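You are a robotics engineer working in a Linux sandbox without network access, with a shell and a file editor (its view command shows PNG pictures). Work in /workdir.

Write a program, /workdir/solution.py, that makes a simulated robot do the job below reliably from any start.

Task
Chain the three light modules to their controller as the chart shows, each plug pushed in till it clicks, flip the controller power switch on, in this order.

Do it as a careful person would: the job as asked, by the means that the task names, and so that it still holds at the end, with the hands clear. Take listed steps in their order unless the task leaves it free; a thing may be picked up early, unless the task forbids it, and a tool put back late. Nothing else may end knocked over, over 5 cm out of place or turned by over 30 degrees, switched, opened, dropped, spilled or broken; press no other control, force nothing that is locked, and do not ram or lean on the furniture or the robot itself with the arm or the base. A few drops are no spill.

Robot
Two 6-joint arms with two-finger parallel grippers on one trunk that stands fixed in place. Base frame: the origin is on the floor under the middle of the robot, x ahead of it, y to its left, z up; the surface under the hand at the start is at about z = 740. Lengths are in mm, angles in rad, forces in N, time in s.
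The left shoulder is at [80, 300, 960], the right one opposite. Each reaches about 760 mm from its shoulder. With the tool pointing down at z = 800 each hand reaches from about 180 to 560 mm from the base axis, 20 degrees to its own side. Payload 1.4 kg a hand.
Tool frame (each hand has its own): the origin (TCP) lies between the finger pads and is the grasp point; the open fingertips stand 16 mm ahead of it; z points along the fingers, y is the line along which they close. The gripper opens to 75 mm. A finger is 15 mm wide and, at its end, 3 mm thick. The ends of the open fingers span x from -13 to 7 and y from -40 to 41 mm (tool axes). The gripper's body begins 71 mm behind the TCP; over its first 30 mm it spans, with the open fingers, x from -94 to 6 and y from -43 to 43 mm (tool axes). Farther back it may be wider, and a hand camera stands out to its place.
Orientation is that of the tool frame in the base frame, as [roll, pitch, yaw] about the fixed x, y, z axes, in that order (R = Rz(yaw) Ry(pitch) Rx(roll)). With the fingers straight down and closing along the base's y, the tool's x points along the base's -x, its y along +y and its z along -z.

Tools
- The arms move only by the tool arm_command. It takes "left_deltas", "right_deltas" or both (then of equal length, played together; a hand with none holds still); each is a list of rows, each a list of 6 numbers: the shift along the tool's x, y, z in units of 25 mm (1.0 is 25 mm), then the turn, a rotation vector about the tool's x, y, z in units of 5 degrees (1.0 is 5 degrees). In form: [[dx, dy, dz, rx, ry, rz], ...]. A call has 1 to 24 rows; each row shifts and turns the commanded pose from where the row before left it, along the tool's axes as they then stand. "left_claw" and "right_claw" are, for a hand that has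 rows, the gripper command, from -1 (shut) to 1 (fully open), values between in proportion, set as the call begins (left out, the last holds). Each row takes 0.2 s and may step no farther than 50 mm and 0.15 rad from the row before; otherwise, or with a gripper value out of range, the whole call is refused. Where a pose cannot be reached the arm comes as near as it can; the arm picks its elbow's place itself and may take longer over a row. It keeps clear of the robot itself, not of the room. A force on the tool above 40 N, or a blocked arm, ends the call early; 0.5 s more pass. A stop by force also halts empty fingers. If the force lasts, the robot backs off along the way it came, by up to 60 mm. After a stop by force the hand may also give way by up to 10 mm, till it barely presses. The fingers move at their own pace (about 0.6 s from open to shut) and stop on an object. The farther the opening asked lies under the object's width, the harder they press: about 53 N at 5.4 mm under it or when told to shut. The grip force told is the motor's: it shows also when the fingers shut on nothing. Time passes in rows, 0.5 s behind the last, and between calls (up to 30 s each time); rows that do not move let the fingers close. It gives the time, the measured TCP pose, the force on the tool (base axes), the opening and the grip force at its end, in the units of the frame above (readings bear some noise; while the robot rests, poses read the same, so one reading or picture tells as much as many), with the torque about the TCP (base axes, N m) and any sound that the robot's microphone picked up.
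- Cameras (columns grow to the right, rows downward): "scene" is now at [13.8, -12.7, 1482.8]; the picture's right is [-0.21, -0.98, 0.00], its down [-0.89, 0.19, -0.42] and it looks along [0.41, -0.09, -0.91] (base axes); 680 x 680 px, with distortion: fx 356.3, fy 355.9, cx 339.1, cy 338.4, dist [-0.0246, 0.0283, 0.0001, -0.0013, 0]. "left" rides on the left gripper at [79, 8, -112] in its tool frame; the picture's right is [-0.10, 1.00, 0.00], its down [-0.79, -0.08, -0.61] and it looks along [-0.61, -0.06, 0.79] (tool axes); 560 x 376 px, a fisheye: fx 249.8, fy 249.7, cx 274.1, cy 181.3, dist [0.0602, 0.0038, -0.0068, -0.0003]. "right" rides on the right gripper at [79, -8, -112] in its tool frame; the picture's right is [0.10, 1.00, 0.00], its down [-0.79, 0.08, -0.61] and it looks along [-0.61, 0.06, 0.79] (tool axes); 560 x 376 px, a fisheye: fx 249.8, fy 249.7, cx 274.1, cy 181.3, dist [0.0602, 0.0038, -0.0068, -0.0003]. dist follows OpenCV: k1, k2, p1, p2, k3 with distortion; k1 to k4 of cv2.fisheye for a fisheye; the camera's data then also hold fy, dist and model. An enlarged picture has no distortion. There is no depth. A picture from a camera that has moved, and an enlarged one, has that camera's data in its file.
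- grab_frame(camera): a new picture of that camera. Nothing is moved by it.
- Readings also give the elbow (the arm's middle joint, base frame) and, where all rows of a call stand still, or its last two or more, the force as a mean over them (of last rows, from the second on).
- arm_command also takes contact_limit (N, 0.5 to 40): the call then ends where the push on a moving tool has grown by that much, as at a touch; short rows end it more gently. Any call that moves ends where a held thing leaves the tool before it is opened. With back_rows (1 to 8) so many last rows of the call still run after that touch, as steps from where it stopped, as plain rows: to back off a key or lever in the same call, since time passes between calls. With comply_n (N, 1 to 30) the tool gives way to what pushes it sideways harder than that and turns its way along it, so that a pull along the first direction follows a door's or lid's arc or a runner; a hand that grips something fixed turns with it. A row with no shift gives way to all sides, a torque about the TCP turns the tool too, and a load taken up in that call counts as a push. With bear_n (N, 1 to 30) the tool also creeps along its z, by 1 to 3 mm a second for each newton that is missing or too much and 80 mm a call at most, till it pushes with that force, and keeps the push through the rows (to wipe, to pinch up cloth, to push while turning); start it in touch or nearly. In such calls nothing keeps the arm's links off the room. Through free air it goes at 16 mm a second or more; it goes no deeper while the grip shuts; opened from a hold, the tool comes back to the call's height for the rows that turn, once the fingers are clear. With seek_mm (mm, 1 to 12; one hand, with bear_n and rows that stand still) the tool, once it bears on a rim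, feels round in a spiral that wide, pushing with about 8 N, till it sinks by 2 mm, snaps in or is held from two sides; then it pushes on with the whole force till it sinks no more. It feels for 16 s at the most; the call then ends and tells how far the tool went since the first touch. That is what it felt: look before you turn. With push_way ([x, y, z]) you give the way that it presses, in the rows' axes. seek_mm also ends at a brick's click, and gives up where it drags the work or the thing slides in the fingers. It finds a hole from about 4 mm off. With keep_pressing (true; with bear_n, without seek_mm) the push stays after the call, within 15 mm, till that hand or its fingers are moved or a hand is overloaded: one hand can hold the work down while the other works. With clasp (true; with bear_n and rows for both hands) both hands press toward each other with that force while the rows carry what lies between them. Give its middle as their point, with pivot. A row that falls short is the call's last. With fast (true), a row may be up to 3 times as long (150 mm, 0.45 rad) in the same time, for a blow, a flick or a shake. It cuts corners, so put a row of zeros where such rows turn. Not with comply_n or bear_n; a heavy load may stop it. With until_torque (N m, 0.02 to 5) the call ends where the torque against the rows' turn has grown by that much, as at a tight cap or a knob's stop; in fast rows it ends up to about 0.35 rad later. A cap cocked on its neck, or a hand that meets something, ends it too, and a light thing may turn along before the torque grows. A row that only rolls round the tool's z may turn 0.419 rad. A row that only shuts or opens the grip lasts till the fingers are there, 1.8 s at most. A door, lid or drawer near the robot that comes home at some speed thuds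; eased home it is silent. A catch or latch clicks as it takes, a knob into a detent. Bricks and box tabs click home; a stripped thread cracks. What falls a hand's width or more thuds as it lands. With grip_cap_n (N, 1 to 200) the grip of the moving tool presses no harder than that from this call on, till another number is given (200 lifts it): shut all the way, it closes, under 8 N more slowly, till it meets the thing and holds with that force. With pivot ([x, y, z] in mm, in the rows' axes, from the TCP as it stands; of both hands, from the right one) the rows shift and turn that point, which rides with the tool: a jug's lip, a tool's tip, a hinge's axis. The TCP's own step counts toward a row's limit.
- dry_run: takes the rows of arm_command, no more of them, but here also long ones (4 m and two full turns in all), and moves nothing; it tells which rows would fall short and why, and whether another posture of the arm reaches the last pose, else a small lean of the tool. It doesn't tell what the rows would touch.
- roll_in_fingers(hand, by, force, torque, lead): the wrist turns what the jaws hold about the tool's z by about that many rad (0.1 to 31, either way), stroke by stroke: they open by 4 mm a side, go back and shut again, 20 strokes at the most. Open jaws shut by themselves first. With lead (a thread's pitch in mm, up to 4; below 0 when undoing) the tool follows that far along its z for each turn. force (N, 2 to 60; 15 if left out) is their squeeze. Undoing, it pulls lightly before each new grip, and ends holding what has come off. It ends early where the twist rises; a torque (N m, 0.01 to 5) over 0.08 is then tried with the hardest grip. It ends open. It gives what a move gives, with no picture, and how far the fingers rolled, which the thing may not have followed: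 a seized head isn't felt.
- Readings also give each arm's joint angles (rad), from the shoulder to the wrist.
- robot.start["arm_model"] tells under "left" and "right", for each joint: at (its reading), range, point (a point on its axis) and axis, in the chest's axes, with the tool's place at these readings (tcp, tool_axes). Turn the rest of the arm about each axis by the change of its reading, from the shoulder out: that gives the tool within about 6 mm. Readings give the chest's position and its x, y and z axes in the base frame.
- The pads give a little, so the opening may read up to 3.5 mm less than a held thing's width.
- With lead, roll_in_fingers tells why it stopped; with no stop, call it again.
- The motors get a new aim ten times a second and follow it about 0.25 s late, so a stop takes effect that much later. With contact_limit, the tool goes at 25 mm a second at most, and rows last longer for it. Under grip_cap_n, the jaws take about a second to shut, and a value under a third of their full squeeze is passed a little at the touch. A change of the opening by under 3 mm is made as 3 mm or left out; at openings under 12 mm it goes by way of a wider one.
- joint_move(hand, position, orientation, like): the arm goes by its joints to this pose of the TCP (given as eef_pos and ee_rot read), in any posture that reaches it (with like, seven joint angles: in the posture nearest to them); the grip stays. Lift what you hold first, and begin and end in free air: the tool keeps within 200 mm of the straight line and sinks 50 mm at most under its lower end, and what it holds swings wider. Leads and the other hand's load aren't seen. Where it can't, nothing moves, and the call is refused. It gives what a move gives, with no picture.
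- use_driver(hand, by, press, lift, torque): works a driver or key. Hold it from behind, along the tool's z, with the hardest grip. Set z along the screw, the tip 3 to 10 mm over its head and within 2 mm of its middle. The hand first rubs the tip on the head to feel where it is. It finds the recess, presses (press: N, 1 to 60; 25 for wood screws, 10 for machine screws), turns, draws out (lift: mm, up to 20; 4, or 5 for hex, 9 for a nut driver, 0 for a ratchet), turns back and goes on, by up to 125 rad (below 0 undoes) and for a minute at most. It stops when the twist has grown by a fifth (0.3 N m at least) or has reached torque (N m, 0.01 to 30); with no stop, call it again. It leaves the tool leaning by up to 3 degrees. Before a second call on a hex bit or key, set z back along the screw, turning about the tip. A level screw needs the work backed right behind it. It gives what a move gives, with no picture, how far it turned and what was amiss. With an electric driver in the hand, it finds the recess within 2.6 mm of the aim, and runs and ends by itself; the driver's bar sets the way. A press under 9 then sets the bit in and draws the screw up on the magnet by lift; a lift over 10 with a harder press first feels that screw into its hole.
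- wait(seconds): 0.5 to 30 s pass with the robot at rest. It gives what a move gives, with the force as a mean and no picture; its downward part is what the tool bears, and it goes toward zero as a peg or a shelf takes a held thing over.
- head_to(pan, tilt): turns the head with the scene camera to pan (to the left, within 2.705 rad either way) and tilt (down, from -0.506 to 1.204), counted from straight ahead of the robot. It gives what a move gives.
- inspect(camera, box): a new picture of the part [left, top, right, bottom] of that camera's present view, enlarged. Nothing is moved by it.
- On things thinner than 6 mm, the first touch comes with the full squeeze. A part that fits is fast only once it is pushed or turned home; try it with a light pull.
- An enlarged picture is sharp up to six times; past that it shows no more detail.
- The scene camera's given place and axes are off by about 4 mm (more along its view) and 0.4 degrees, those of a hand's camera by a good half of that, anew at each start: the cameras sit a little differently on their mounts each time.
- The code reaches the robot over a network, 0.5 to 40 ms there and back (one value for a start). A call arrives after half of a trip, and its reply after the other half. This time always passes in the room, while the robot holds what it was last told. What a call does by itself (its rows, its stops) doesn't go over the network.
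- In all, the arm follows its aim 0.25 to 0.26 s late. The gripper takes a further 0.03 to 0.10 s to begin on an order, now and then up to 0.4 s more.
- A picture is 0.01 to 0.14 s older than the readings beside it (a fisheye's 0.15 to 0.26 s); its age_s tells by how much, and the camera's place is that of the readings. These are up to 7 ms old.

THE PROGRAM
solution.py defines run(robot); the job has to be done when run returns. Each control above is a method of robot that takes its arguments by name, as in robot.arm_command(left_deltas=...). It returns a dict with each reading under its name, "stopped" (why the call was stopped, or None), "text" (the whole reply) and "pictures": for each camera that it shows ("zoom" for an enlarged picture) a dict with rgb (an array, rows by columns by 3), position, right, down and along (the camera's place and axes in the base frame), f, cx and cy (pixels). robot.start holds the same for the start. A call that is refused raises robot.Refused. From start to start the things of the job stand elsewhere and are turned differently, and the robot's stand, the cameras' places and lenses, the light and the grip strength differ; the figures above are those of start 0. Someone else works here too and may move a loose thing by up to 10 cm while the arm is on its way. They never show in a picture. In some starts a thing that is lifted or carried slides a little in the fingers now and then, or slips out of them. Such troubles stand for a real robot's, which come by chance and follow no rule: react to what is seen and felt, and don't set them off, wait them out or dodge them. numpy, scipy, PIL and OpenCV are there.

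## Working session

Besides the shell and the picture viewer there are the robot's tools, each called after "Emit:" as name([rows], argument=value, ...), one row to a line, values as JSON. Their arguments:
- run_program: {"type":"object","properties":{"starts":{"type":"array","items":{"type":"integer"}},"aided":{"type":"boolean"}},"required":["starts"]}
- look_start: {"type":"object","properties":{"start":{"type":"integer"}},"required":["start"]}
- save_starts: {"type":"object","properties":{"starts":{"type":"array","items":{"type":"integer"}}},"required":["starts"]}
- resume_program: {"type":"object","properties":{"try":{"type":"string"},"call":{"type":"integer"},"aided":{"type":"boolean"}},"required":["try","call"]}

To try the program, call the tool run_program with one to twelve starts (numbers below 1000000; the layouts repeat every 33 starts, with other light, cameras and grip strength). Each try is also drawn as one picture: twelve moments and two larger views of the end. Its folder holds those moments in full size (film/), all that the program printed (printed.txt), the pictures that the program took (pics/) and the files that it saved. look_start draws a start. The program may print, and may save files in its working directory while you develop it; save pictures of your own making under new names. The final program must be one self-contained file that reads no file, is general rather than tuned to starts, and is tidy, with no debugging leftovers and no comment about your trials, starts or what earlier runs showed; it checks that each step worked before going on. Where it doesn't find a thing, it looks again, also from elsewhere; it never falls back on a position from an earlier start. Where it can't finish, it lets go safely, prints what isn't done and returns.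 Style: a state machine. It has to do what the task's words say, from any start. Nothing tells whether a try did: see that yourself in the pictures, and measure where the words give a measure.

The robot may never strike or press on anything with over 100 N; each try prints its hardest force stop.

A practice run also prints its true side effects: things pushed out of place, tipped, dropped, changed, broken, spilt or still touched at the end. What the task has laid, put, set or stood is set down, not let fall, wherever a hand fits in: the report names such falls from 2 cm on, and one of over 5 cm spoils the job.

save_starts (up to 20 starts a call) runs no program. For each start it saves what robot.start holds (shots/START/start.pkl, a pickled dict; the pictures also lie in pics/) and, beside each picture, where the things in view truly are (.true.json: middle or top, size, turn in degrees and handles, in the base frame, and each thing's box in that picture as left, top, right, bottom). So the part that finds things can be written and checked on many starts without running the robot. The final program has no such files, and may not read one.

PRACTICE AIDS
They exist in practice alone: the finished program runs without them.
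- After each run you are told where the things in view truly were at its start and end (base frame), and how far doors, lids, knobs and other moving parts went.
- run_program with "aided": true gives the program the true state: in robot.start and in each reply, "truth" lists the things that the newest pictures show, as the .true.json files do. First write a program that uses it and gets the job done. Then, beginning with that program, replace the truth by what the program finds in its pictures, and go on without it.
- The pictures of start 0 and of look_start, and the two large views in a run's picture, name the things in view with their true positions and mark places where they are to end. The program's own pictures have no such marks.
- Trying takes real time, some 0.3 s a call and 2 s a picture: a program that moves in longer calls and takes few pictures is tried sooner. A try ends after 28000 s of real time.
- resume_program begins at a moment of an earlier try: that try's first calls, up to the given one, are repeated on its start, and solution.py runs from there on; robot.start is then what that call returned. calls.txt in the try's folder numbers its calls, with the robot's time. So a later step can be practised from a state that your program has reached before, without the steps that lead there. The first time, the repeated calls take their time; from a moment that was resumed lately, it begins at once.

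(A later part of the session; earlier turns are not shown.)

```bash
cd /workdir && cat src/d_plan.py
```

```text
# ---------------------------------------------------------------- planning, in the bench frame (the rail frame at bench level)

PLUG_GRASP = shift(-9.5, 0, 10.5) @ tool(0, 38)       # the tool in the plug frame
PLUG_Z = 7.0
HANG = 190.0            # from the middle of the cord to the tips
HALF_CORD = 172         # along the cord, from its middle to that of a plug
SPREAD = 38.0           # from the middle line of a laid lead to each plug
CARRY_CLEARANCE = 42.0
DRAW = 130.0            # how far a lead is drawn along the bench, out from under another, before it is lifted
RAIL_TOP = 88.0
BENCH_SPAN = (-790, 290)
SLIDES = cuboid((0, -20, 20), (0, -40, 40), (0, -20, 20, -40, 40))[1:]     # shift in x and y, and turn in degrees


def gripper_points():
    corners = np.array([[6.5, 14, 16], [-6, 14, 16], [-53, 25, -33], [-73, 43, -42], [-94, 43, -71], [-94, 43, -110]])
    edge = np.vstack([np.linspace(a, b, 5) for a, b in zip(corners, corners[1:])])
    rest = [[6, 43, -71], [6, 30, -35], [94, 23, -97], [94, 23, -127]]
    return np.vstack([edge, rest]) * np.array([[[1, 1, 1]], [[1, -1, 1]]])


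GRIPPER = gripper_points().reshape(-1, 3)


def clears_rail(pose, margin=10.0, top=RAIL_TOP):
    x, _, z = apply(pose, GRIPPER).T
    return not np.any((x > -margin) & (z < top + margin))


def direction(degrees):
    return np.array([math.cos(math.radians(degrees)), math.sin(math.radians(degrees))])


class Spot:
    """A place to lay a lead: the point between its tips, the way they face, and how unwelcome the place is."""

    def __init__(self, tips, facing, cost=0.0, spread=SPREAD):
        self.tips, self.facing, self.cost, self.spread = np.array(tips, float), facing, cost, spread

    def places(self, behind, across):
        return self.tips + cuboid(behind, across, [0])[:, :2] @ [-direction(self.facing), direction(self.facing + 90)]

    def plugs(self):
        return self.places(np.arange(5, 55, 8), (-self.spread, self.spread))

    def whole(self):
        return self.places(np.arange(0, HANG, 8), (-self.spread, 0, self.spread))

    def hold(self):
        return Hold(self.places([HANG - 8], [0])[0], self.facing + 90, self.facing, HANG)


class Hold:
    """A point to pinch a cord at, the cord's heading there, the side to which the latches will face when it hangs,
    and how far it will hang. The line is the stretch of cord round it; the draw is a shift in y to be made before the lift."""

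    def __init__(self, point, heading, facing, hang, cost=0.0, line=None, draw=0.0):
        self.point, self.heading, self.facing, self.hang = point, heading, facing, hang
        self.cost, self.line, self.draw = cost, line, draw


def spots_before(y, x=-17):
    """Spots from which plugs can be taken to the sockets round y."""
    return [Spot([x - 0.9 * abs(facing), y + aside], facing, 0.6 * abs(aside) + 1.5 * abs(facing))
            for aside in (0, -25, 25, -50, 50) for facing in (0, -15, 15, -30, 30)]


def spare_spots():
    ys = np.arange(*BENCH_SPAN, 35)
    spots = [Spot([-17, y], 0) for y in ys] + [Spot([-108, y], facing, 45) for y in ys for facing in (90, -90)]
    return [spot for spot in spots if BENCH_SPAN[0] < spot.whole()[:, 1].min() and spot.whole()[:, 1].max() < BENCH_SPAN[1]]


class Carry:
    """One hand's way of lifting a lead by its cord and laying it down on a spot, latches up."""

    LEAN_COSTS = {0: 0, 10: 15, -10: 15, 22: 55, -22: 40}      # upright fingers get farthest under the cord

    def __init__(self, hand, bench, link, hold, reverse, lean):
        self.hand, self.bench, self.link, self.hold = hand, bench, link, hold
        self.heading, self.lean = hold.heading + reverse, lean
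        self.cost = hold.cost + self.LEAN_COSTS[lean]
        self.shoulder = apply(inverse(bench), hand.arm.points[0])[:2]
        self.grasp = self.pose(hold.point, 0, self.heading, 0)
        self.lift = self.transit = self.lay = None

    def pose(self, point, height, heading, bank):
        """The fingertips at a point; the tool banks away from the shoulder about the cord, for reach."""
        bank *= math.sin(math.radians(bearing(point - self.shoulder) - heading))
        return (self.bench @ shift(*point, height) @ turn("z", heading) @ turn("x", bank) @ tool(0, self.lean)
                @ shift(-min(6, max(-6, self.lean / 4)), 0, -16))

    def tilted(self, angle):
        """The grasp tilted about the cord, so that the finger nearer to the bench's edge rises."""
        axis = self.bench[:3, :2] @ direction(self.heading % 180)
        return nudged(self.grasp, np.r_[angle * axis, 0, 0, 0], apply(self.bench, [*self.hold.point, 0]))

    def can_grasp(self):
        return self.hand.arm.reaches([self.grasp, shift(z=70) @ self.grasp]) and clears_rail(inverse(self.bench) @ self.grasp)

    def price(self, spot, bank):
        return self.cost + spot.cost + 0.3 * bank

    def routed(self, spot, bank):
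        """A copy with the lift, the transit and the laying down laid out; None if the arm cannot follow them."""
        hang, ahead, least = self.hold.hang, direction(spot.facing), wrap(spot.facing - self.hold.facing)
        top, heading = hang + CARRY_CLEARANCE, self.heading + least
        if not self.hand.arm.reaches([self.pose(spot.tips, hang - 8, heading, bank)]):
            return None
        start, draw = self.hold.point, self.hold.draw
        first, last = np.array([np.clip(start[0], -140, -90), start[1] + draw]), spot.tips - 50 * ahead
        carry = copy.copy(self)
        carry.cost = self.price(spot, bank)
        carry.spot, carry.bank = spot, bank  #DBG
        carry.lift = [self.pose(start, 30, self.heading, 0), self.pose(first, top, self.heading, bank)]
        if draw:
            carry.lift.insert(1, self.pose(first, 70, self.heading, bank / 3))
        carry.lay = [self.pose(spot.tips - 35 * ahead, hang + 8, heading, bank)]
        carry.lay += [self.pose(spot.tips - (hang - 8) * math.sin(a) * ahead, 14 + (hang - 22) * math.cos(a), heading,
                                bank * (0.5 + 0.5 * math.cos(a))) for a in np.linspace(0, math.pi / 2, 7)]
        for swing in (least, least - math.copysign(360, least))[:len(self.link.open)]:
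            carry.transit = [self.pose(first + part * (last - first), top, self.heading + part * swing, bank)
                             for part in np.linspace(0, 1, 7)[1:]]
            if self.hand.arm.reaches(carry.transit + carry.lift + carry.lay + [between(*carry.lift[-2:], 0.5)]):
                return carry if clears_rail(inverse(self.bench) @ carry.lay[-1]) else None
        return None

    def slid(self, move):
        """A copy that only slides the lead, with its plugs on the bench; None if the arm cannot follow."""
        carry, start, end = copy.copy(self), self.hold.point, apply_flat(move, self.hold.point)
        heading = self.heading + bearing(move[:, 0])
        carry.lift = [self.pose(start, 25, self.heading, 0)]
        carry.transit, carry.lay = ([self.pose(end, height, heading, 0)] for height in (25, 6))
        carry.spot, carry.bank = Spot(end - start, 999 + round(bearing(move[:, 0]))), 0; carry.move = move  #DBG
        reached = self.hand.arm.reaches(carry.transit + carry.lay)
        return carry if reached and clears_rail(inverse(self.bench) @ carry.lay[0]) else None


class Link:
    """A lead and the two sockets that it is to join."""

    def __init__(self, colour, sockets):
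        self.colour, self.sockets, self.open = colour, sockets, list(sockets)
        self.roll = 0       # in degrees, of a plug that was seen not to lie latch up
        self.spots = spots_before(np.mean(sockets))
        self.zone = Spot([0, np.mean(sockets)], 0, spread=(sockets[0] - sockets[1]) / 2).whole()


class Pick:
    """A plug to be taken to a socket, or one that sticks in it already."""

    def __init__(self, hand, link, plug, socket, sticking=False):
        self.hand, self.link, self.plug, self.socket, self.sticking = hand, link, plug, socket, sticking
        self.partner = None     # the lead's other plug, while that is loose too


def gap(points, others):
    return cdist(points, others).min() if len(others) else np.inf


class Planner:
    """Chooses the next thing to do from one look at the bench."""

    NO_WAY = 400.0
    AWKWARD = 300.0

    def __init__(self, hands, bench, links, pictures):
        self.hands, self.bench, self.links = hands, bench, links
        view = TopView(pictures, bench @ shift(z=PLUG_Z), (-270, 0), (BENCH_SPAN[0] - 60, BENCH_SPAN[1] + 60))
        self.leads = {link: Lead(view, link.colour) for link in links}
        self.filled = [y for link in links for y in link.sockets if sits_in(pictures, link.colour, bench @ shift(0, y, -BENCH_Z))]
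        for link in links:
            if len(self.leads[link].plugs) > len(link.open):
                link.open = [y for y in link.sockets if y in link.open or y not in self.filled]
        self.loose = [link for link in links if len(link.open) == 2]
        self.lines = {link: self.line(link) for link in links}

    def line(self, link):
        """The cord's line from the plug that is home, or else from one on the bench."""
        lead = self.leads[link]
        ends = [np.array([-20, y]) for y in link.sockets if y not in link.open] or lead.plugs
        return lead.cord(*ends) if link.open and ends and len(lead.points) else np.empty((0, 2))

    def others(self, link, among):
        """The points that the other leads take up, hidden stretches of cord included."""
        parts = [part for other in among if other is not link for part in (self.leads[other].points, self.lines[other][::3])]
        return np.vstack([np.empty((0, 2))] + parts)

    def has_room(self, link):
        return gap(link.zone, self.others(link, self.loose)) > 10

    def cover(self, link, other):
        """The x at which the other lead lies on this one's cord, or minus infinity."""
        line = self.lines[link]
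        covered = line[self.leads[other].shows(line) & ~self.leads[link].shows(line)]
        return covered[:, 0].mean() if len(covered) > 1 else -np.inf

    def under(self, link, other):
        return self.cover(link, other) > -np.inf

    def pinned(self, link):
        """Whether a lead that lies on it has to go first. Of two that are hooked into each other, the one that is covered
        nearer to the bench's edge goes first, as it swings the other's plugs toward the rail."""
        return any(self.cover(link, other) > self.cover(other, link) for other in self.loose)

    def draw(self, link):
        """Lifting a lead at once would throw over another that lies on it, so it is first drawn away from its plugs."""
        line = self.lines[link]
        covered = any(self.under(link, other) for other in self.links)
        return DRAW * unit(line[len(line) // 2] - line[[0, -1]].mean(0))[1] if covered else 0.0

    def snags(self, link, point):
        """Whether drawing the lead by a point would wind it round one that lies on it, not being inside that one's bow."""
        return any(cv2.pointPolygonTest(self.lines[other].astype(np.float32), point.tolist(), True) < 10
                   for other in self.loose if self.under(link, other))

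    def next_pick(self):
        for link in sorted(self.links, key=lambda link: len(link.open)):
            plugs = self.leads[link].plugs
            sticking = [y for y in link.open if y in self.filled]
            if sticking and len(plugs) < len(link.open):
                return self.handed(link, shift(8 - TIP, sticking[0], -BENCH_Z), sticking[0], sticking=True)
            if link.open and len(plugs) == len(link.open) and not link.roll \
                    and (link not in self.loose or self.has_room(link) and not self.pinned(link)):
                picks = [self.pick(link, plug, socket) for plug, socket in zip(plugs, link.open)]
                if all(picks):
                    crowding = [max(0, 70 - abs(other[1] - socket)) for other, socket in zip(plugs[::-1], link.open)]
                    first, *rest = (picks[i] for i in np.argsort([2 * crowd - 2 * plug[0] for crowd, plug in zip(crowding, plugs)]))
                    first.partner = rest[0] if rest else None
                    return first
        return None

    def pick(self, link, plug, socket):
        x, y, heading = plug
        pose = shift(x, y, PLUG_Z) @ turn("z", heading) @ shift(3)
        fingers = apply(pose, cuboid((-10, 0, 10), (-18, -12, 12, 18), [0]))[:, :2]
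        plugged = cuboid(np.arange(-80, 0, 10), self.filled, [0]).reshape(-1, 3)[:, :2]
        beside = np.vstack([plugged] + [other[:2] for other in self.leads[link].plugs if other is not plug])
        if abs(heading) > 70 or abs(y - socket) > 130 or not clears_rail(pose @ PLUG_GRASP, 5) \
                or gap(fingers, self.others(link, self.links)) < 4 or gap(fingers, beside) < 15:
            return None
        return self.handed(link, pose, socket)

    def handed(self, link, pose, socket, sticking=False):
        stations = [pose, shift(z=90) @ pose] + [shift(depth - TIP, socket, -BENCH_Z) for depth in (-35, HOME_DEPTH)]
        for hand in sorted(self.hands, key=lambda hand: norm(hand.arm.points[0] - apply(self.bench, [0, socket, 0]))):
            if hand.arm.reaches([self.bench @ station @ PLUG_GRASP for station in stations]):
                return Pick(hand, link, self.bench @ pose, socket, sticking)
        return None

    def next_carry(self):
        """Fetches in a lead that hangs off the bench, or a lead's last plug. Else brings a lead before its sockets;
        failing that, out of another's way, nearer to them, or to where its middle can be taken."""
        grasps = {link: self.grasps(link, self.holds(link)) for link in self.links if link.open}
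        for link in grasps:
            spots = []
            if link not in self.loose:
                spots = spots_before(link.open[0], -50)
            elif len(self.leads[link].plugs) < 2 and not self.pinned(link):
                spots = self.free(link, spare_spots())
            if carry := self.carry(grasps[link], spots):
                return carry
        movable = [link for link in self.loose if not self.pinned(link)]
        direct = [self.carry(grasps[link], self.free(link, link.spots)) for link in movable if self.has_room(link)]
        options = [(carry.cost, carry) for carry in direct if carry]
        if all(cost > self.AWKWARD for cost, _ in options):
            options += [option for link in movable for way in (self.detours, self.slides) for option in way(link, grasps[link])]
        return min(options, key=lambda option: option[0], default=(0, None))[1]

    def holds(self, link, most_aside=15, move=np.eye(4)):
        """A loose lead has to be held near its middle to hang evenly, one that is plugged in just behind its free plug.
        With a move, these are the holds that the lead would offer after it."""
        lead, others, holds = self.leads[link], self.others(link, self.links), []
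        line, plugs = apply_flat(move, self.lines[link]), [apply_flat(move, plug) for plug in lead.plugs]
        if len(line) < 60:
            return holds
        headings = np.unwrap(bearing(ndimage.gaussian_filter1d(line, 6, axis=0, order=1, mode="nearest").T), period=360)
        inward = math.copysign(90, headings[-20] - headings[20]) + (180 if link.roll == 180 else 0)
        middle, draw = len(line) // 2 if len(plugs) == 2 else min(HALF_CORD, len(line) - 9), self.draw(link)
        for i in range(middle % 15 + 15, len(line) - 8, 15):
            fingers = apply(shift(*line[i]) @ turn("z", headings[i]), cuboid((-8, 0, 8), (-15, -7, 0, 7, 15), [0]))[:, :2]
            room, overhang, aside = gap(fingers, others), max(0, BENCH_EDGE + 10 - line[i, 0]), abs(i - middle)
            if room < 4 or overhang > 20 or gap(line[[i]], plugs) < 42 or not lead.shows(self.lines[link][i - 8:i + 9]).all():
                continue
            cost, stretch = 4 * max(0, 18 - room) + 4 * overhang, line[max(0, i - 70):i + 70]
            if link in self.loose and aside <= most_aside:
                cost += 1.5 * aside + (self.AWKWARD if most_aside < 20 and self.snags(link, line[i]) else 0)
                holds.append(Hold(line[i], headings[i], headings[i] + inward, HANG + aside, cost, stretch, draw))
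            elif link not in self.loose and i > 160:
                hang = min(len(line) - i + 13, 110) if plugs else 110
                holds.append(Hold(line[i], headings[i], headings[i], hang, cost + len(line) - i, stretch))
        return holds

    def free(self, link, spots):
        others = self.others(link, self.links)
        return [spot for spot in spots if gap(spot.whole(), others) > 12 and gap(spot.plugs(), others) > 25]

    def grasps(self, link, holds):
        ways = itertools.product(self.hands, [self.bench], [link], holds, (0, 180), Carry.LEAN_COSTS)
        grasps = [carry for carry in itertools.starmap(Carry, ways) if carry.can_grasp()]
        least = min((carry.cost for carry in grasps), default=0)
        return [carry for carry in grasps if carry.cost < least + 100]

    @staticmethod
    def carry(grasps, spots):
        """The most welcome carry from one of the grasps to one of the spots, or None."""
        options = sorted(itertools.product(grasps, spots, (0, 25, 45, 60)), key=lambda option: Carry.price(*option))
        return next(filter(None, itertools.starmap(Carry.routed, options)), None)

    def detours(self, link, grasps):
        """Carries to spare spots, each with what it adds to the work."""
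        def price(carry):
            return carry.cost if carry else self.NO_WAY

        rest, expected = set(self.loose) - {link}, self.has_room(link)
        hindered = {other for other in rest if gap(other.zone, self.leads[link].points) < 30 or self.under(other, link)}
        waiting = {other for other in hindered if gap(other.zone, self.others(other, rest)) > 10}
        saved = price(self.carry(grasps, link.spots))
        for spot in self.free(link, spare_spots()) if hindered or expected else []:
            if first := self.carry(grasps, [spot]):
                second = self.carry(self.grasps(link, [spot.hold()]), link.spots)
                blocked = set() if expected and second else {other for other in rest if gap(other.zone, spot.whole()) < 35}
                useful = waiting - blocked or expected and second
                yield first.cost + price(second) - saved / 2 + 100 * len(blocked) + (0 if useful else self.NO_WAY), first

    def slides(self, link, grasps):
        """Slides after which the lead is easier to carry, each with what it adds to the work; as a last resort, any safe one.
        A lead that is hooked into another takes that along, so it is not pulled away from it or toward the edge."""
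        def price(ways):
            carry = self.carry(ways, spots)
            return carry.cost if carry else self.NO_WAY

        lead, others = self.leads[link], self.others(link, self.links)
        own = self.free(link, link.spots) if self.has_room(link) else []
        spots = own or self.free(link, spare_spots())[::3]
        handles, before = sorted(self.grasps(link, self.holds(link, 120)), key=lambda carry: carry.cost), price(grasps)
        draw = self.draw(link)
        for x, y, degrees in SLIDES if handles and lead.plugs else []:
            pivot = shift(*np.mean(lead.plugs, 0)[:2])
            move = shift(x, y) @ pivot @ turn("z", degrees) @ inverse(pivot)
            plugs, line = apply_flat(move, lead.plugs), apply_flat(move, self.lines[link])
            inward, along = (line - self.lines[link])[len(line) // 2]
            drags = draw and (inward < -5 or along * np.sign(draw) < 20)
            if gap(plugs, others) < 25 or plugs[:, 0].max() > -28 or line[:, 0].max() > -10 or drags:
                continue
            if slide := next(filter(None, (carry.slid(move) for carry in handles)), None):
                after = price(self.grasps(link, self.holds(link, move=move)))
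                risk = 0.3 * max(0, BENCH_EDGE + 60 - plugs[:, 0].min()) ** 2 + 3 * max(0, 10 - gap(line, others))
                work = 0.5 * after + 0.2 * (slide.cost + math.hypot(x, y, degrees)) + risk
                if after < before - 40:
                    yield work + (0 if own else 150), slide
                elif before == self.NO_WAY:
                    yield work + 3 * self.NO_WAY, slide
```

```bash
cd /workdir && cat src/e_job.py
```

```text
# ---------------------------------------------------------------- the job

VIEWPOINTS = ((0.0, 1.05), (-0.3, 1.0), (0.3, 1.0))     # pan and tilt of the head
PUSHES = (16, 28, 36, 46, 46)
PUSH_DIP = 11.0         # degrees; the push then runs from the pads to the tip and does not pitch the plug
PITCHES = [turn("y", degrees) for degrees in (4, -4, 8, -8, 13, -13)]
DOWN = np.array([0.0, 0.0, -1.0])
PLUG_OPENING = 34.0
CORD_OPENING = 24.0
MOST_SETBACKS = 12
MOST_CARRIES = 20


class State(enum.Enum):
    ORIENT = enum.auto()
    SURVEY = enum.auto()
    PINCH = enum.auto()
    CARRY = enum.auto()
    PICK = enum.auto()
    ALIGN = enum.auto()
    PUSH = enum.auto()
    RELEASE = enum.auto()
    SWITCH = enum.auto()
    RECOVER = enum.auto()
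    FINISH = enum.auto()


def require(condition, trouble):
    if not condition:
        raise Setback(trouble)


def d6(T): return np.r_[T[:3, 3], np.degrees(rotvec(T))]  #DBG
np.set_printoptions(precision=1, suppress=True, linewidth=200)  #DBG


class Job:
    """Each state is the method of its name; it returns the next state."""

    def __init__(self, robot):
        self.robot = robot
        self.hands = [Hand(robot, side) for side in ("left", "right")]
        self.viewpoints = itertools.cycle(VIEWPOINTS)
        self.scene = self.rail = self.bench = None
        self.links = []
        self.plan = self.hand = None    # the carry or pick under way, and its hand
        self.held = None                # the plug in the tool frame
        self.socket = None              # the socket's mouth, as the hand's camera sees it
        self.way_down = []              # poses that set down what the hand holds
        self.switched_on = False
        self.setbacks = self.carries = self.entries = 0

    def say(self, *a):  #DBG
        h = self.hand  #DBG
        print('  ', *a, '' if h is None else '| #%d op%.1f %s %s' % (self.robot.calls, h.reading('opening'), (h.reply['stopped'] or '')[:55], ' '.join(l for l in h.reply['text'].splitlines() if l.startswith('heard'))))  #DBG

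    def work(self):
        state = State.ORIENT
        state = getattr(self, 'resumed', state)  #DBG
        while state:
            try:
                dump(self, state)  #DBG
                state = getattr(self, state.name.lower())()
            except (Setback, self.robot.Refused) as trouble:
                print(f"{state.name.lower()}: {trouble}")
                self.setbacks += 1
                state = State.RECOVER if state is not State.RECOVER else State.FINISH

    def park(self):
        for hand in self.hands:
            hand.parked = hand.parked or any(hand.swing(PARK) for _ in range(3))
            require(hand.parked, f"the {hand.side} arm did not get out of the way")

    def zoom(self, points):
        return Picture(self.robot.inspect(camera="scene", box=self.scene.box(points))["pictures"]["zoom"])

    def bench_pictures(self):
        return [self.zoom(cuboid((260, 640), (y - 210, y + 210), [BENCH_HEIGHT])) for y in (300, -80, -460)]

    def orient(self):
        self.park()
        pan, tilt = next(self.viewpoints)
        self.robot.head_to(pan=pan, tilt=tilt)
        self.scene = Picture(self.robot.grab_frame(camera="scene")["pictures"]["scene"])
        rail = find_rail(self.bench_pictures())
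        require(rail is not None, "the modules are not in view")
        self.rail, self.bench = rail, rail @ shift(z=BENCH_Z)
        if not self.links:
            colours = read_chart(self.zoom(apply(self.bench, cuboid((200, 350), (-560, -20), (0, 260)))))
            require(colours, "the chart cannot be read")
            self.links = [Link(colour, sockets) for colour, sockets in zip(colours, LINKS)]
        return State.SURVEY

    def survey(self):
        self.park()
        planner = Planner(self.hands, self.bench, self.links, self.bench_pictures())
        TOPS.append(planner.leads[self.links[0]].view.rgb[::-1, ::-1].copy()); cv2.putText(TOPS[-1], str(self.robot.calls), (5, 30), 0, 1, (0, 0, 0), 2); cv2.imwrite('top.png', np.vstack(TOPS)[..., ::-1])  #DBG
        print('  ', [(l.colour[0], np.round(planner.leads[l].plugs).astype(int).tolist()) for l in self.links if l.open], planner.filled)  #DBG
        if not any(link.open for link in self.links):
            return State.FINISH if self.switched_on else State.SWITCH
        self.plan = planner.next_pick() or (planner.next_carry() if self.carries < MOST_CARRIES else None)
        require(self.plan, "no lead can be taken as they lie")
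        self.hand = self.plan.hand
        return State.PICK if isinstance(self.plan, Pick) else State.PINCH

    def pinch(self):
        """At the bench's edge the hand tilts, so that the outer finger closes above the edge; too much, and it passes over the cord."""
        hand, carry = self.hand, self.plan
        hold, colour = carry.hold, carry.link.colour
        print('  ', colour, hand.side, 'at', hold.point, 'draw %d facing %d hang %d lean %d bank %d cost %d ->' % (hold.draw, wrap(hold.facing), hold.hang, carry.lean, carry.bank, carry.cost), carry.spot.tips, carry.spot.facing)  #DBG
        plane, tilt = self.bench @ shift(z=CORD_RADIUS), 0.08 if hold.point[0] < BENCH_EDGE + 16 else 0
        hand.swing(hand.arm.posture(shift(z=70) @ carry.grasp), opening=CORD_OPENING)
        for change in (-0.1, 0.2, -0.3, 0):
            require(hand.approach(shift(z=40) @ carry.tilted(tilt), DOWN), "the hand did not get above the cord")
            move, share = find_cord(hand.look(apply(plane, [*hold.point, 0]), 110), colour, hold.line, plane, 45)
            require(share > 0.55, "the cord is not where it was")
            grasp = shift(*plane[:3, :2] @ move) @ carry.tilted(tilt)
            hand.touch_down(grasp)
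            z0 = d6(inverse(grasp) @ hand.pose)[:3]  #DBG
            hand.set_opening(12)
            hand.set_opening(0)
            self.say('cord', move, round(share, 2), 'down', z0, 'tilt %.2f' % tilt)  #DBG
            self.way_down, blocked = [shift(z=10) @ grasp], hand.reading("opening") > 6
            if not blocked and hand.line(shift(z=45) @ grasp, step=10) and self.holds_cord():
                return State.CARRY
            tilt += 0.1 if blocked else change
            self.way_down = []
            hand.set_opening(CORD_OPENING)
            hand.line(shift(z=60) @ grasp, step=15)
        raise Setback("the fingers missed the cord")

    def holds_cord(self):
        """Whether the cord shows at the fingertips, as wide as it is from that near."""
        hand = self.hand
        tips = apply(hand.pose, [0, 0, 14])
        picture = hand.look(tips, 30)
        width = 2 * CORD_RADIUS * picture.scale(tips)
        mask = colour_mask(picture.rgb, self.plan.link.colour).astype(np.uint8)
        wide = cv2.morphologyEx(mask, cv2.MORPH_OPEN, disc(int(0.8 * width)))
        self.say('cord gap %.1f' % (gap(picture.project([tips]), np.argwhere(wide)[:, ::-1]) / width))  #DBG
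        return 0.2 < hand.reading("opening") < 6 and gap(picture.project([tips]), np.argwhere(wide)[:, ::-1]) < 3 * width

    def carry(self):
        hand, carry = self.hand, self.plan
        self.carries += 1
        carry.link.roll = 0
        self.way_down = carry.lift[::-1] + self.way_down
        require(hand.line(*carry.lift, step=15), "the lift was stopped")
        self.zoom(hand.pose[:3, 3] + cuboid((-130, 130), (-130, 130), (-230, 0)))  #DBG
        self.way_down = carry.lay
        require(hand.line(*carry.transit, step=20), "the carry was stopped")
        require(self.holds_cord(), "the cord slipped out of the fingers")
        self.way_down = carry.lay[-1:]
        require(hand.line(*carry.lay, step=14), "the laying down was stopped")
        self.let_go(CORD_OPENING)
        return State.SURVEY

    def let_go(self, opening):
        hand = self.hand
        hand.set_opening(opening)
        self.way_down = []
        back = hand.aim @ shift(z=-35)
        hand.line(back, shift(z=40) @ back, step=15)

    def hover(self, pick):
        """Brings the open fingers over a plug. Gives the plug's pose, provided that its latch is up."""
        self.hand = hand = pick.hand
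        link, plug = pick.link, pick.plug
        hand.swing(hand.arm.posture(shift(z=90) @ plug @ PLUG_GRASP), opening=PLUG_OPENING)
        for height, reach in ((50, 42), (20, 12)):
            require(hand.approach(shift(z=height) @ plug @ PLUG_GRASP, DOWN), "the hand did not get above the plug")
            picture = hand.look(plug[:3, 3], 20 + reach)
            fits = {roll: PLUG.fit(picture, link.colour, plug @ turn("x", roll), reach) for roll in ROLLS}
            roll = max(ROLLS, key=lambda roll: fits[roll][1] + (0.02 if roll == 0 else 0))
            plug, share = fits[roll][0] @ turn("x", -roll), fits[roll][1]
            self.say('plug', d6(inverse(pick.plug) @ plug), ' '.join('%.2f' % fits[r][1] for r in ROLLS)) if height < 25 or share < .8 else 0  #DBG
            require(share > 0.45, "the plug is not where it was")
        link.roll = roll if share > 0.7 and not pick.sticking else 0
        require(not link.roll, "the plug does not lie latch up")
        return plug

    def pick(self):
        pick = self.plan
        print('  ', pick.link.colour, pick.hand.side, 'to', pick.socket, 'STICKING' * pick.sticking)  #DBG
        if pick.partner:
            self.hover(pick.partner)
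            self.hand.line(shift(z=60) @ self.hand.aim)
            if self.hand is not pick.hand:
                self.park()
        plug, hand = self.hover(pick), pick.hand
        for _ in range(3):
            hand.approach(plug @ PLUG_GRASP, DOWN, 15)
            plug, share = PLUG.fit(hand.look(plug[:3, 3], 35), pick.link.colour, plug, 10)
            require(share > 0.45, "the plug is not between the fingers")
            miss = apply(inverse(plug), hand.pose[:3, 3]) - PLUG_GRASP[:3, 3]
            self.say('miss', miss, round(share, 2))  #DBG
            if (abs(miss) < (3, 4, 2.5)).all():
                break
        hand.set_opening(0)
        require(12 < hand.reading("opening") < 18, "the fingers did not close on the plug's sides")
        self.held = inverse(hand.pose) @ plug
        self.held[1, 3] = hand.clicks = self.entries = 0
        self.socket = self.rail @ shift(y=pick.socket)
        if not pick.sticking:
            lifted = shift(*self.rail[:3, :3] @ [min(0, -30 - self.tip()[0, 3]), 0, 22]) @ hand.aim
            self.way_down = [self.tool_at(-40), lifted, shift(z=-18) @ lifted]
            require(hand.line(lifted, step=10), "the lift was stopped")
            hand.lag = np.eye(4)
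            require(hand.approach(self.tool_at(-30), self.socket[:3, 0]), "the plug did not get before its socket")
        self.measure(25)
        return State.ALIGN

    def tip(self):
        """The plug's tip in the socket's frame."""
        return inverse(self.socket) @ self.hand.pose @ self.held @ shift(TIP)

    def tool_at(self, depth):
        """The tool's pose with the plug in line with the socket and its tip that deep in it."""
        return self.socket @ shift(depth - TIP) @ inverse(self.held)

    def measure(self, reach=8, entered=False):
        """Finds the plug in the fingers and its socket in the same pictures. A socket that the tip has entered is sought
        in line with it, as the arm's readings stray when it pushes."""
        hand, y = self.hand, self.plan.socket
        require(hand.reading("opening") > 10, "the plug slipped out of the fingers")
        close = hand.look(apply(hand.pose @ self.held, [8, 0, 0]), 35)
        plug, share = HELD_PLUG.fit(close, self.plan.link.colour, hand.pose @ self.held, 8, (0.1, 5), PITCHES)
        s1 = share  #DBG
        require(share > 0.35, "the plug is not seen in the fingers")
        self.held = inverse(hand.pose) @ plug
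        if entered:
            self.socket = self.socket @ shift(*self.tip()[:3, 3] - [np.clip(self.tip()[0, 3], 0, HOME_DEPTH), 0, 0])
        rail = self.socket @ shift(y=-y)
        seated = [rail @ shift(HOME_DEPTH - TIP, other) for link in self.links for other in link.sockets if other not in link.open]
        hiding = [apply(pose, solid) for pose in seated + [plug] for solid in PLUG.solids]
        hiding += [apply(hand.pose @ shift(y=self.held[1, 3]), solid) for solid in hand.fingers()]
        wide = hand.look_at(apply(rail, cuboid([0], (y - 135, y + 135) if y else (-220, 30), (-20, 30))))
        rail, share = fit_rail([wide, close], rail, self.socket[:3, 3], (0.06, 10), reach, hiding)
        require(share > 0.45, "the socket is not in view")
        self.socket = rail @ shift(y=y)
        self.say('tip', d6(self.tip()), '%.2f %.2f' % (s1, share), 'H', d6(inverse(self.held) @ frame(PLUG_GRASP[:3, :3].T))[:5] if reach > 8 or self.tip()[0, 3] > 5 else '')  #DBG

    def align(self):
        """Brings the tip before the socket and then forward. On the rim it is slid toward the middle."""
        hand, slides = self.hand, 0
        self.entries += 1
        for _ in range(16 if self.entries < 4 else 0):
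            tip = self.tip()
            depth, off, askew = tip[0, 3], abs(tip[1:3, 3]).max(), np.degrees(norm(rotvec(tip)))
            if depth > -0.8 and off < (2 if depth > 5 else 1.3):
                return State.PUSH
            if depth > -0.8 and off < 4.5 and askew < 4 and slides < 3:
                slides += 1
                hand.line(shift(*self.socket[:3, :3] @ [1, *-1.3 * tip[1:3, 3]]) @ hand.aim, step=1.5)
            elif -8 < depth <= -0.8 and off < 2.3 and askew < 3:
                hand.line(self.tool_at(5) @ inverse(hand.pose) @ hand.aim, step=3)
            else:
                slides = 0
                hand.approach(self.tool_at(-4 if depth > -15 and off < 6 else -10), self.socket[:3, 0])
            self.measure()
        raise Setback("the plug did not find its socket")

    def push(self):
        """The plug is home when it has clicked, or when hard pushes leave it at full depth."""
        hand, full = self.hand, 0
        for force in PUSHES:
            line, entered = self.socket @ shift(9) @ turn("y", PUSH_DIP), self.tip()[0, 3] > 1.5
            hand.press(self.tool_at(9), line[:3, 3], line[:3, 0], force)
            self.measure(entered=entered)
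            depth, off = self.tip()[0, 3], abs(self.tip()[1:3, 3]).max()
            full = full + 1 if depth > HOME_DEPTH - 0.7 else 0
            if hand.clicks and depth > HOME_DEPTH - 3 or full > 2:
                self.plan.link.open.remove(self.plan.socket)
                return State.RELEASE
            if depth < 1.5 or off > 2.2 and depth < HOME_DEPTH - 3:
                hand.approach(self.tool_at(-10), self.socket[:3, 0])
                self.measure()
                return State.ALIGN
        self.way_down = []
        raise Setback("the plug does not click")

    def release(self):
        self.hand.line(self.hand.pose, step=5)
        self.let_go(PLUG_OPENING)
        return State.SURVEY

    def switch(self):
        self.park()
        rocker = self.rail @ SWITCH
        self.hand = hand = min(self.hands, key=lambda hand: norm(hand.arm.points[0] - rocker[:3, 3]))

        def fingertip(height, ahead, lean):
            point = apply(rocker, [ahead - 11, 0, 2.5 + height])
            return frame(self.rail[:3, :3], point) @ tool(0, lean) @ shift(-6, 0, -16)

        lean = next((lean for lean in (20, 28, 36) if hand.arm.reaches([fingertip(height, 0, lean) for height in (0, 100)])), 44)
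        hand.swing(hand.arm.posture(fingertip(100, 0, lean)), opening=0)
        for ahead, force in ((0, 10), (0, 18), (-3, 28), (3, 28), (0, 38)):
            for height, reach in ((35, 25), (12, 10)):
                require(hand.approach(fingertip(height, ahead, lean), DOWN), "the hand did not get above the switch")
                rocker, share = ROCKER.fit(hand.look(rocker[:3, 3], 25 + reach), "red", rocker, reach, (0.05, 10))
                self.say('rocker', lean, d6(inverse(self.rail @ SWITCH) @ rocker), round(share, 2))  #DBG
                require(share > 0.4, "the switch is not in view")
            hand.clicks = 0
            hand.line(fingertip(-4, ahead, lean) @ hand.lag, step=4)
            self.say('touch')  #DBG
            if not hand.clicks:
                hand.press(hand.pose, apply(hand.pose, [6, 0, 16]), DOWN, force)
                self.say('press', force)  #DBG
            hand.line(shift(z=40) @ hand.aim, step=10)
            self.switched_on = lamp_is_lit(hand.look(rocker[:3, 3] + self.rail[:3, :3] @ LAMP, 20))
            if self.switched_on:
                hand.line(shift(z=60) @ hand.aim)
                self.park()
                return State.FINISH
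        raise Setback("the switch does not flip")

    def recover(self):
        """Sets down what the hand may hold, and takes the hand away."""
        if self.hand and not self.hand.parked:
            if self.way_down:
                self.hand.line(*self.way_down, step=12)
            self.let_go(PLUG_OPENING)
        return State.ORIENT if self.setbacks < MOST_SETBACKS else State.FINISH

    def finish(self):
        for link in self.links:
            if link.open:
                print(f"Not done: {len(link.open)} of the {link.colour} lead's plugs.")
        if not self.switched_on:
            print("Not done: the controller is not switched on.")
        return None


def run(robot):
    Job(robot).work()
```

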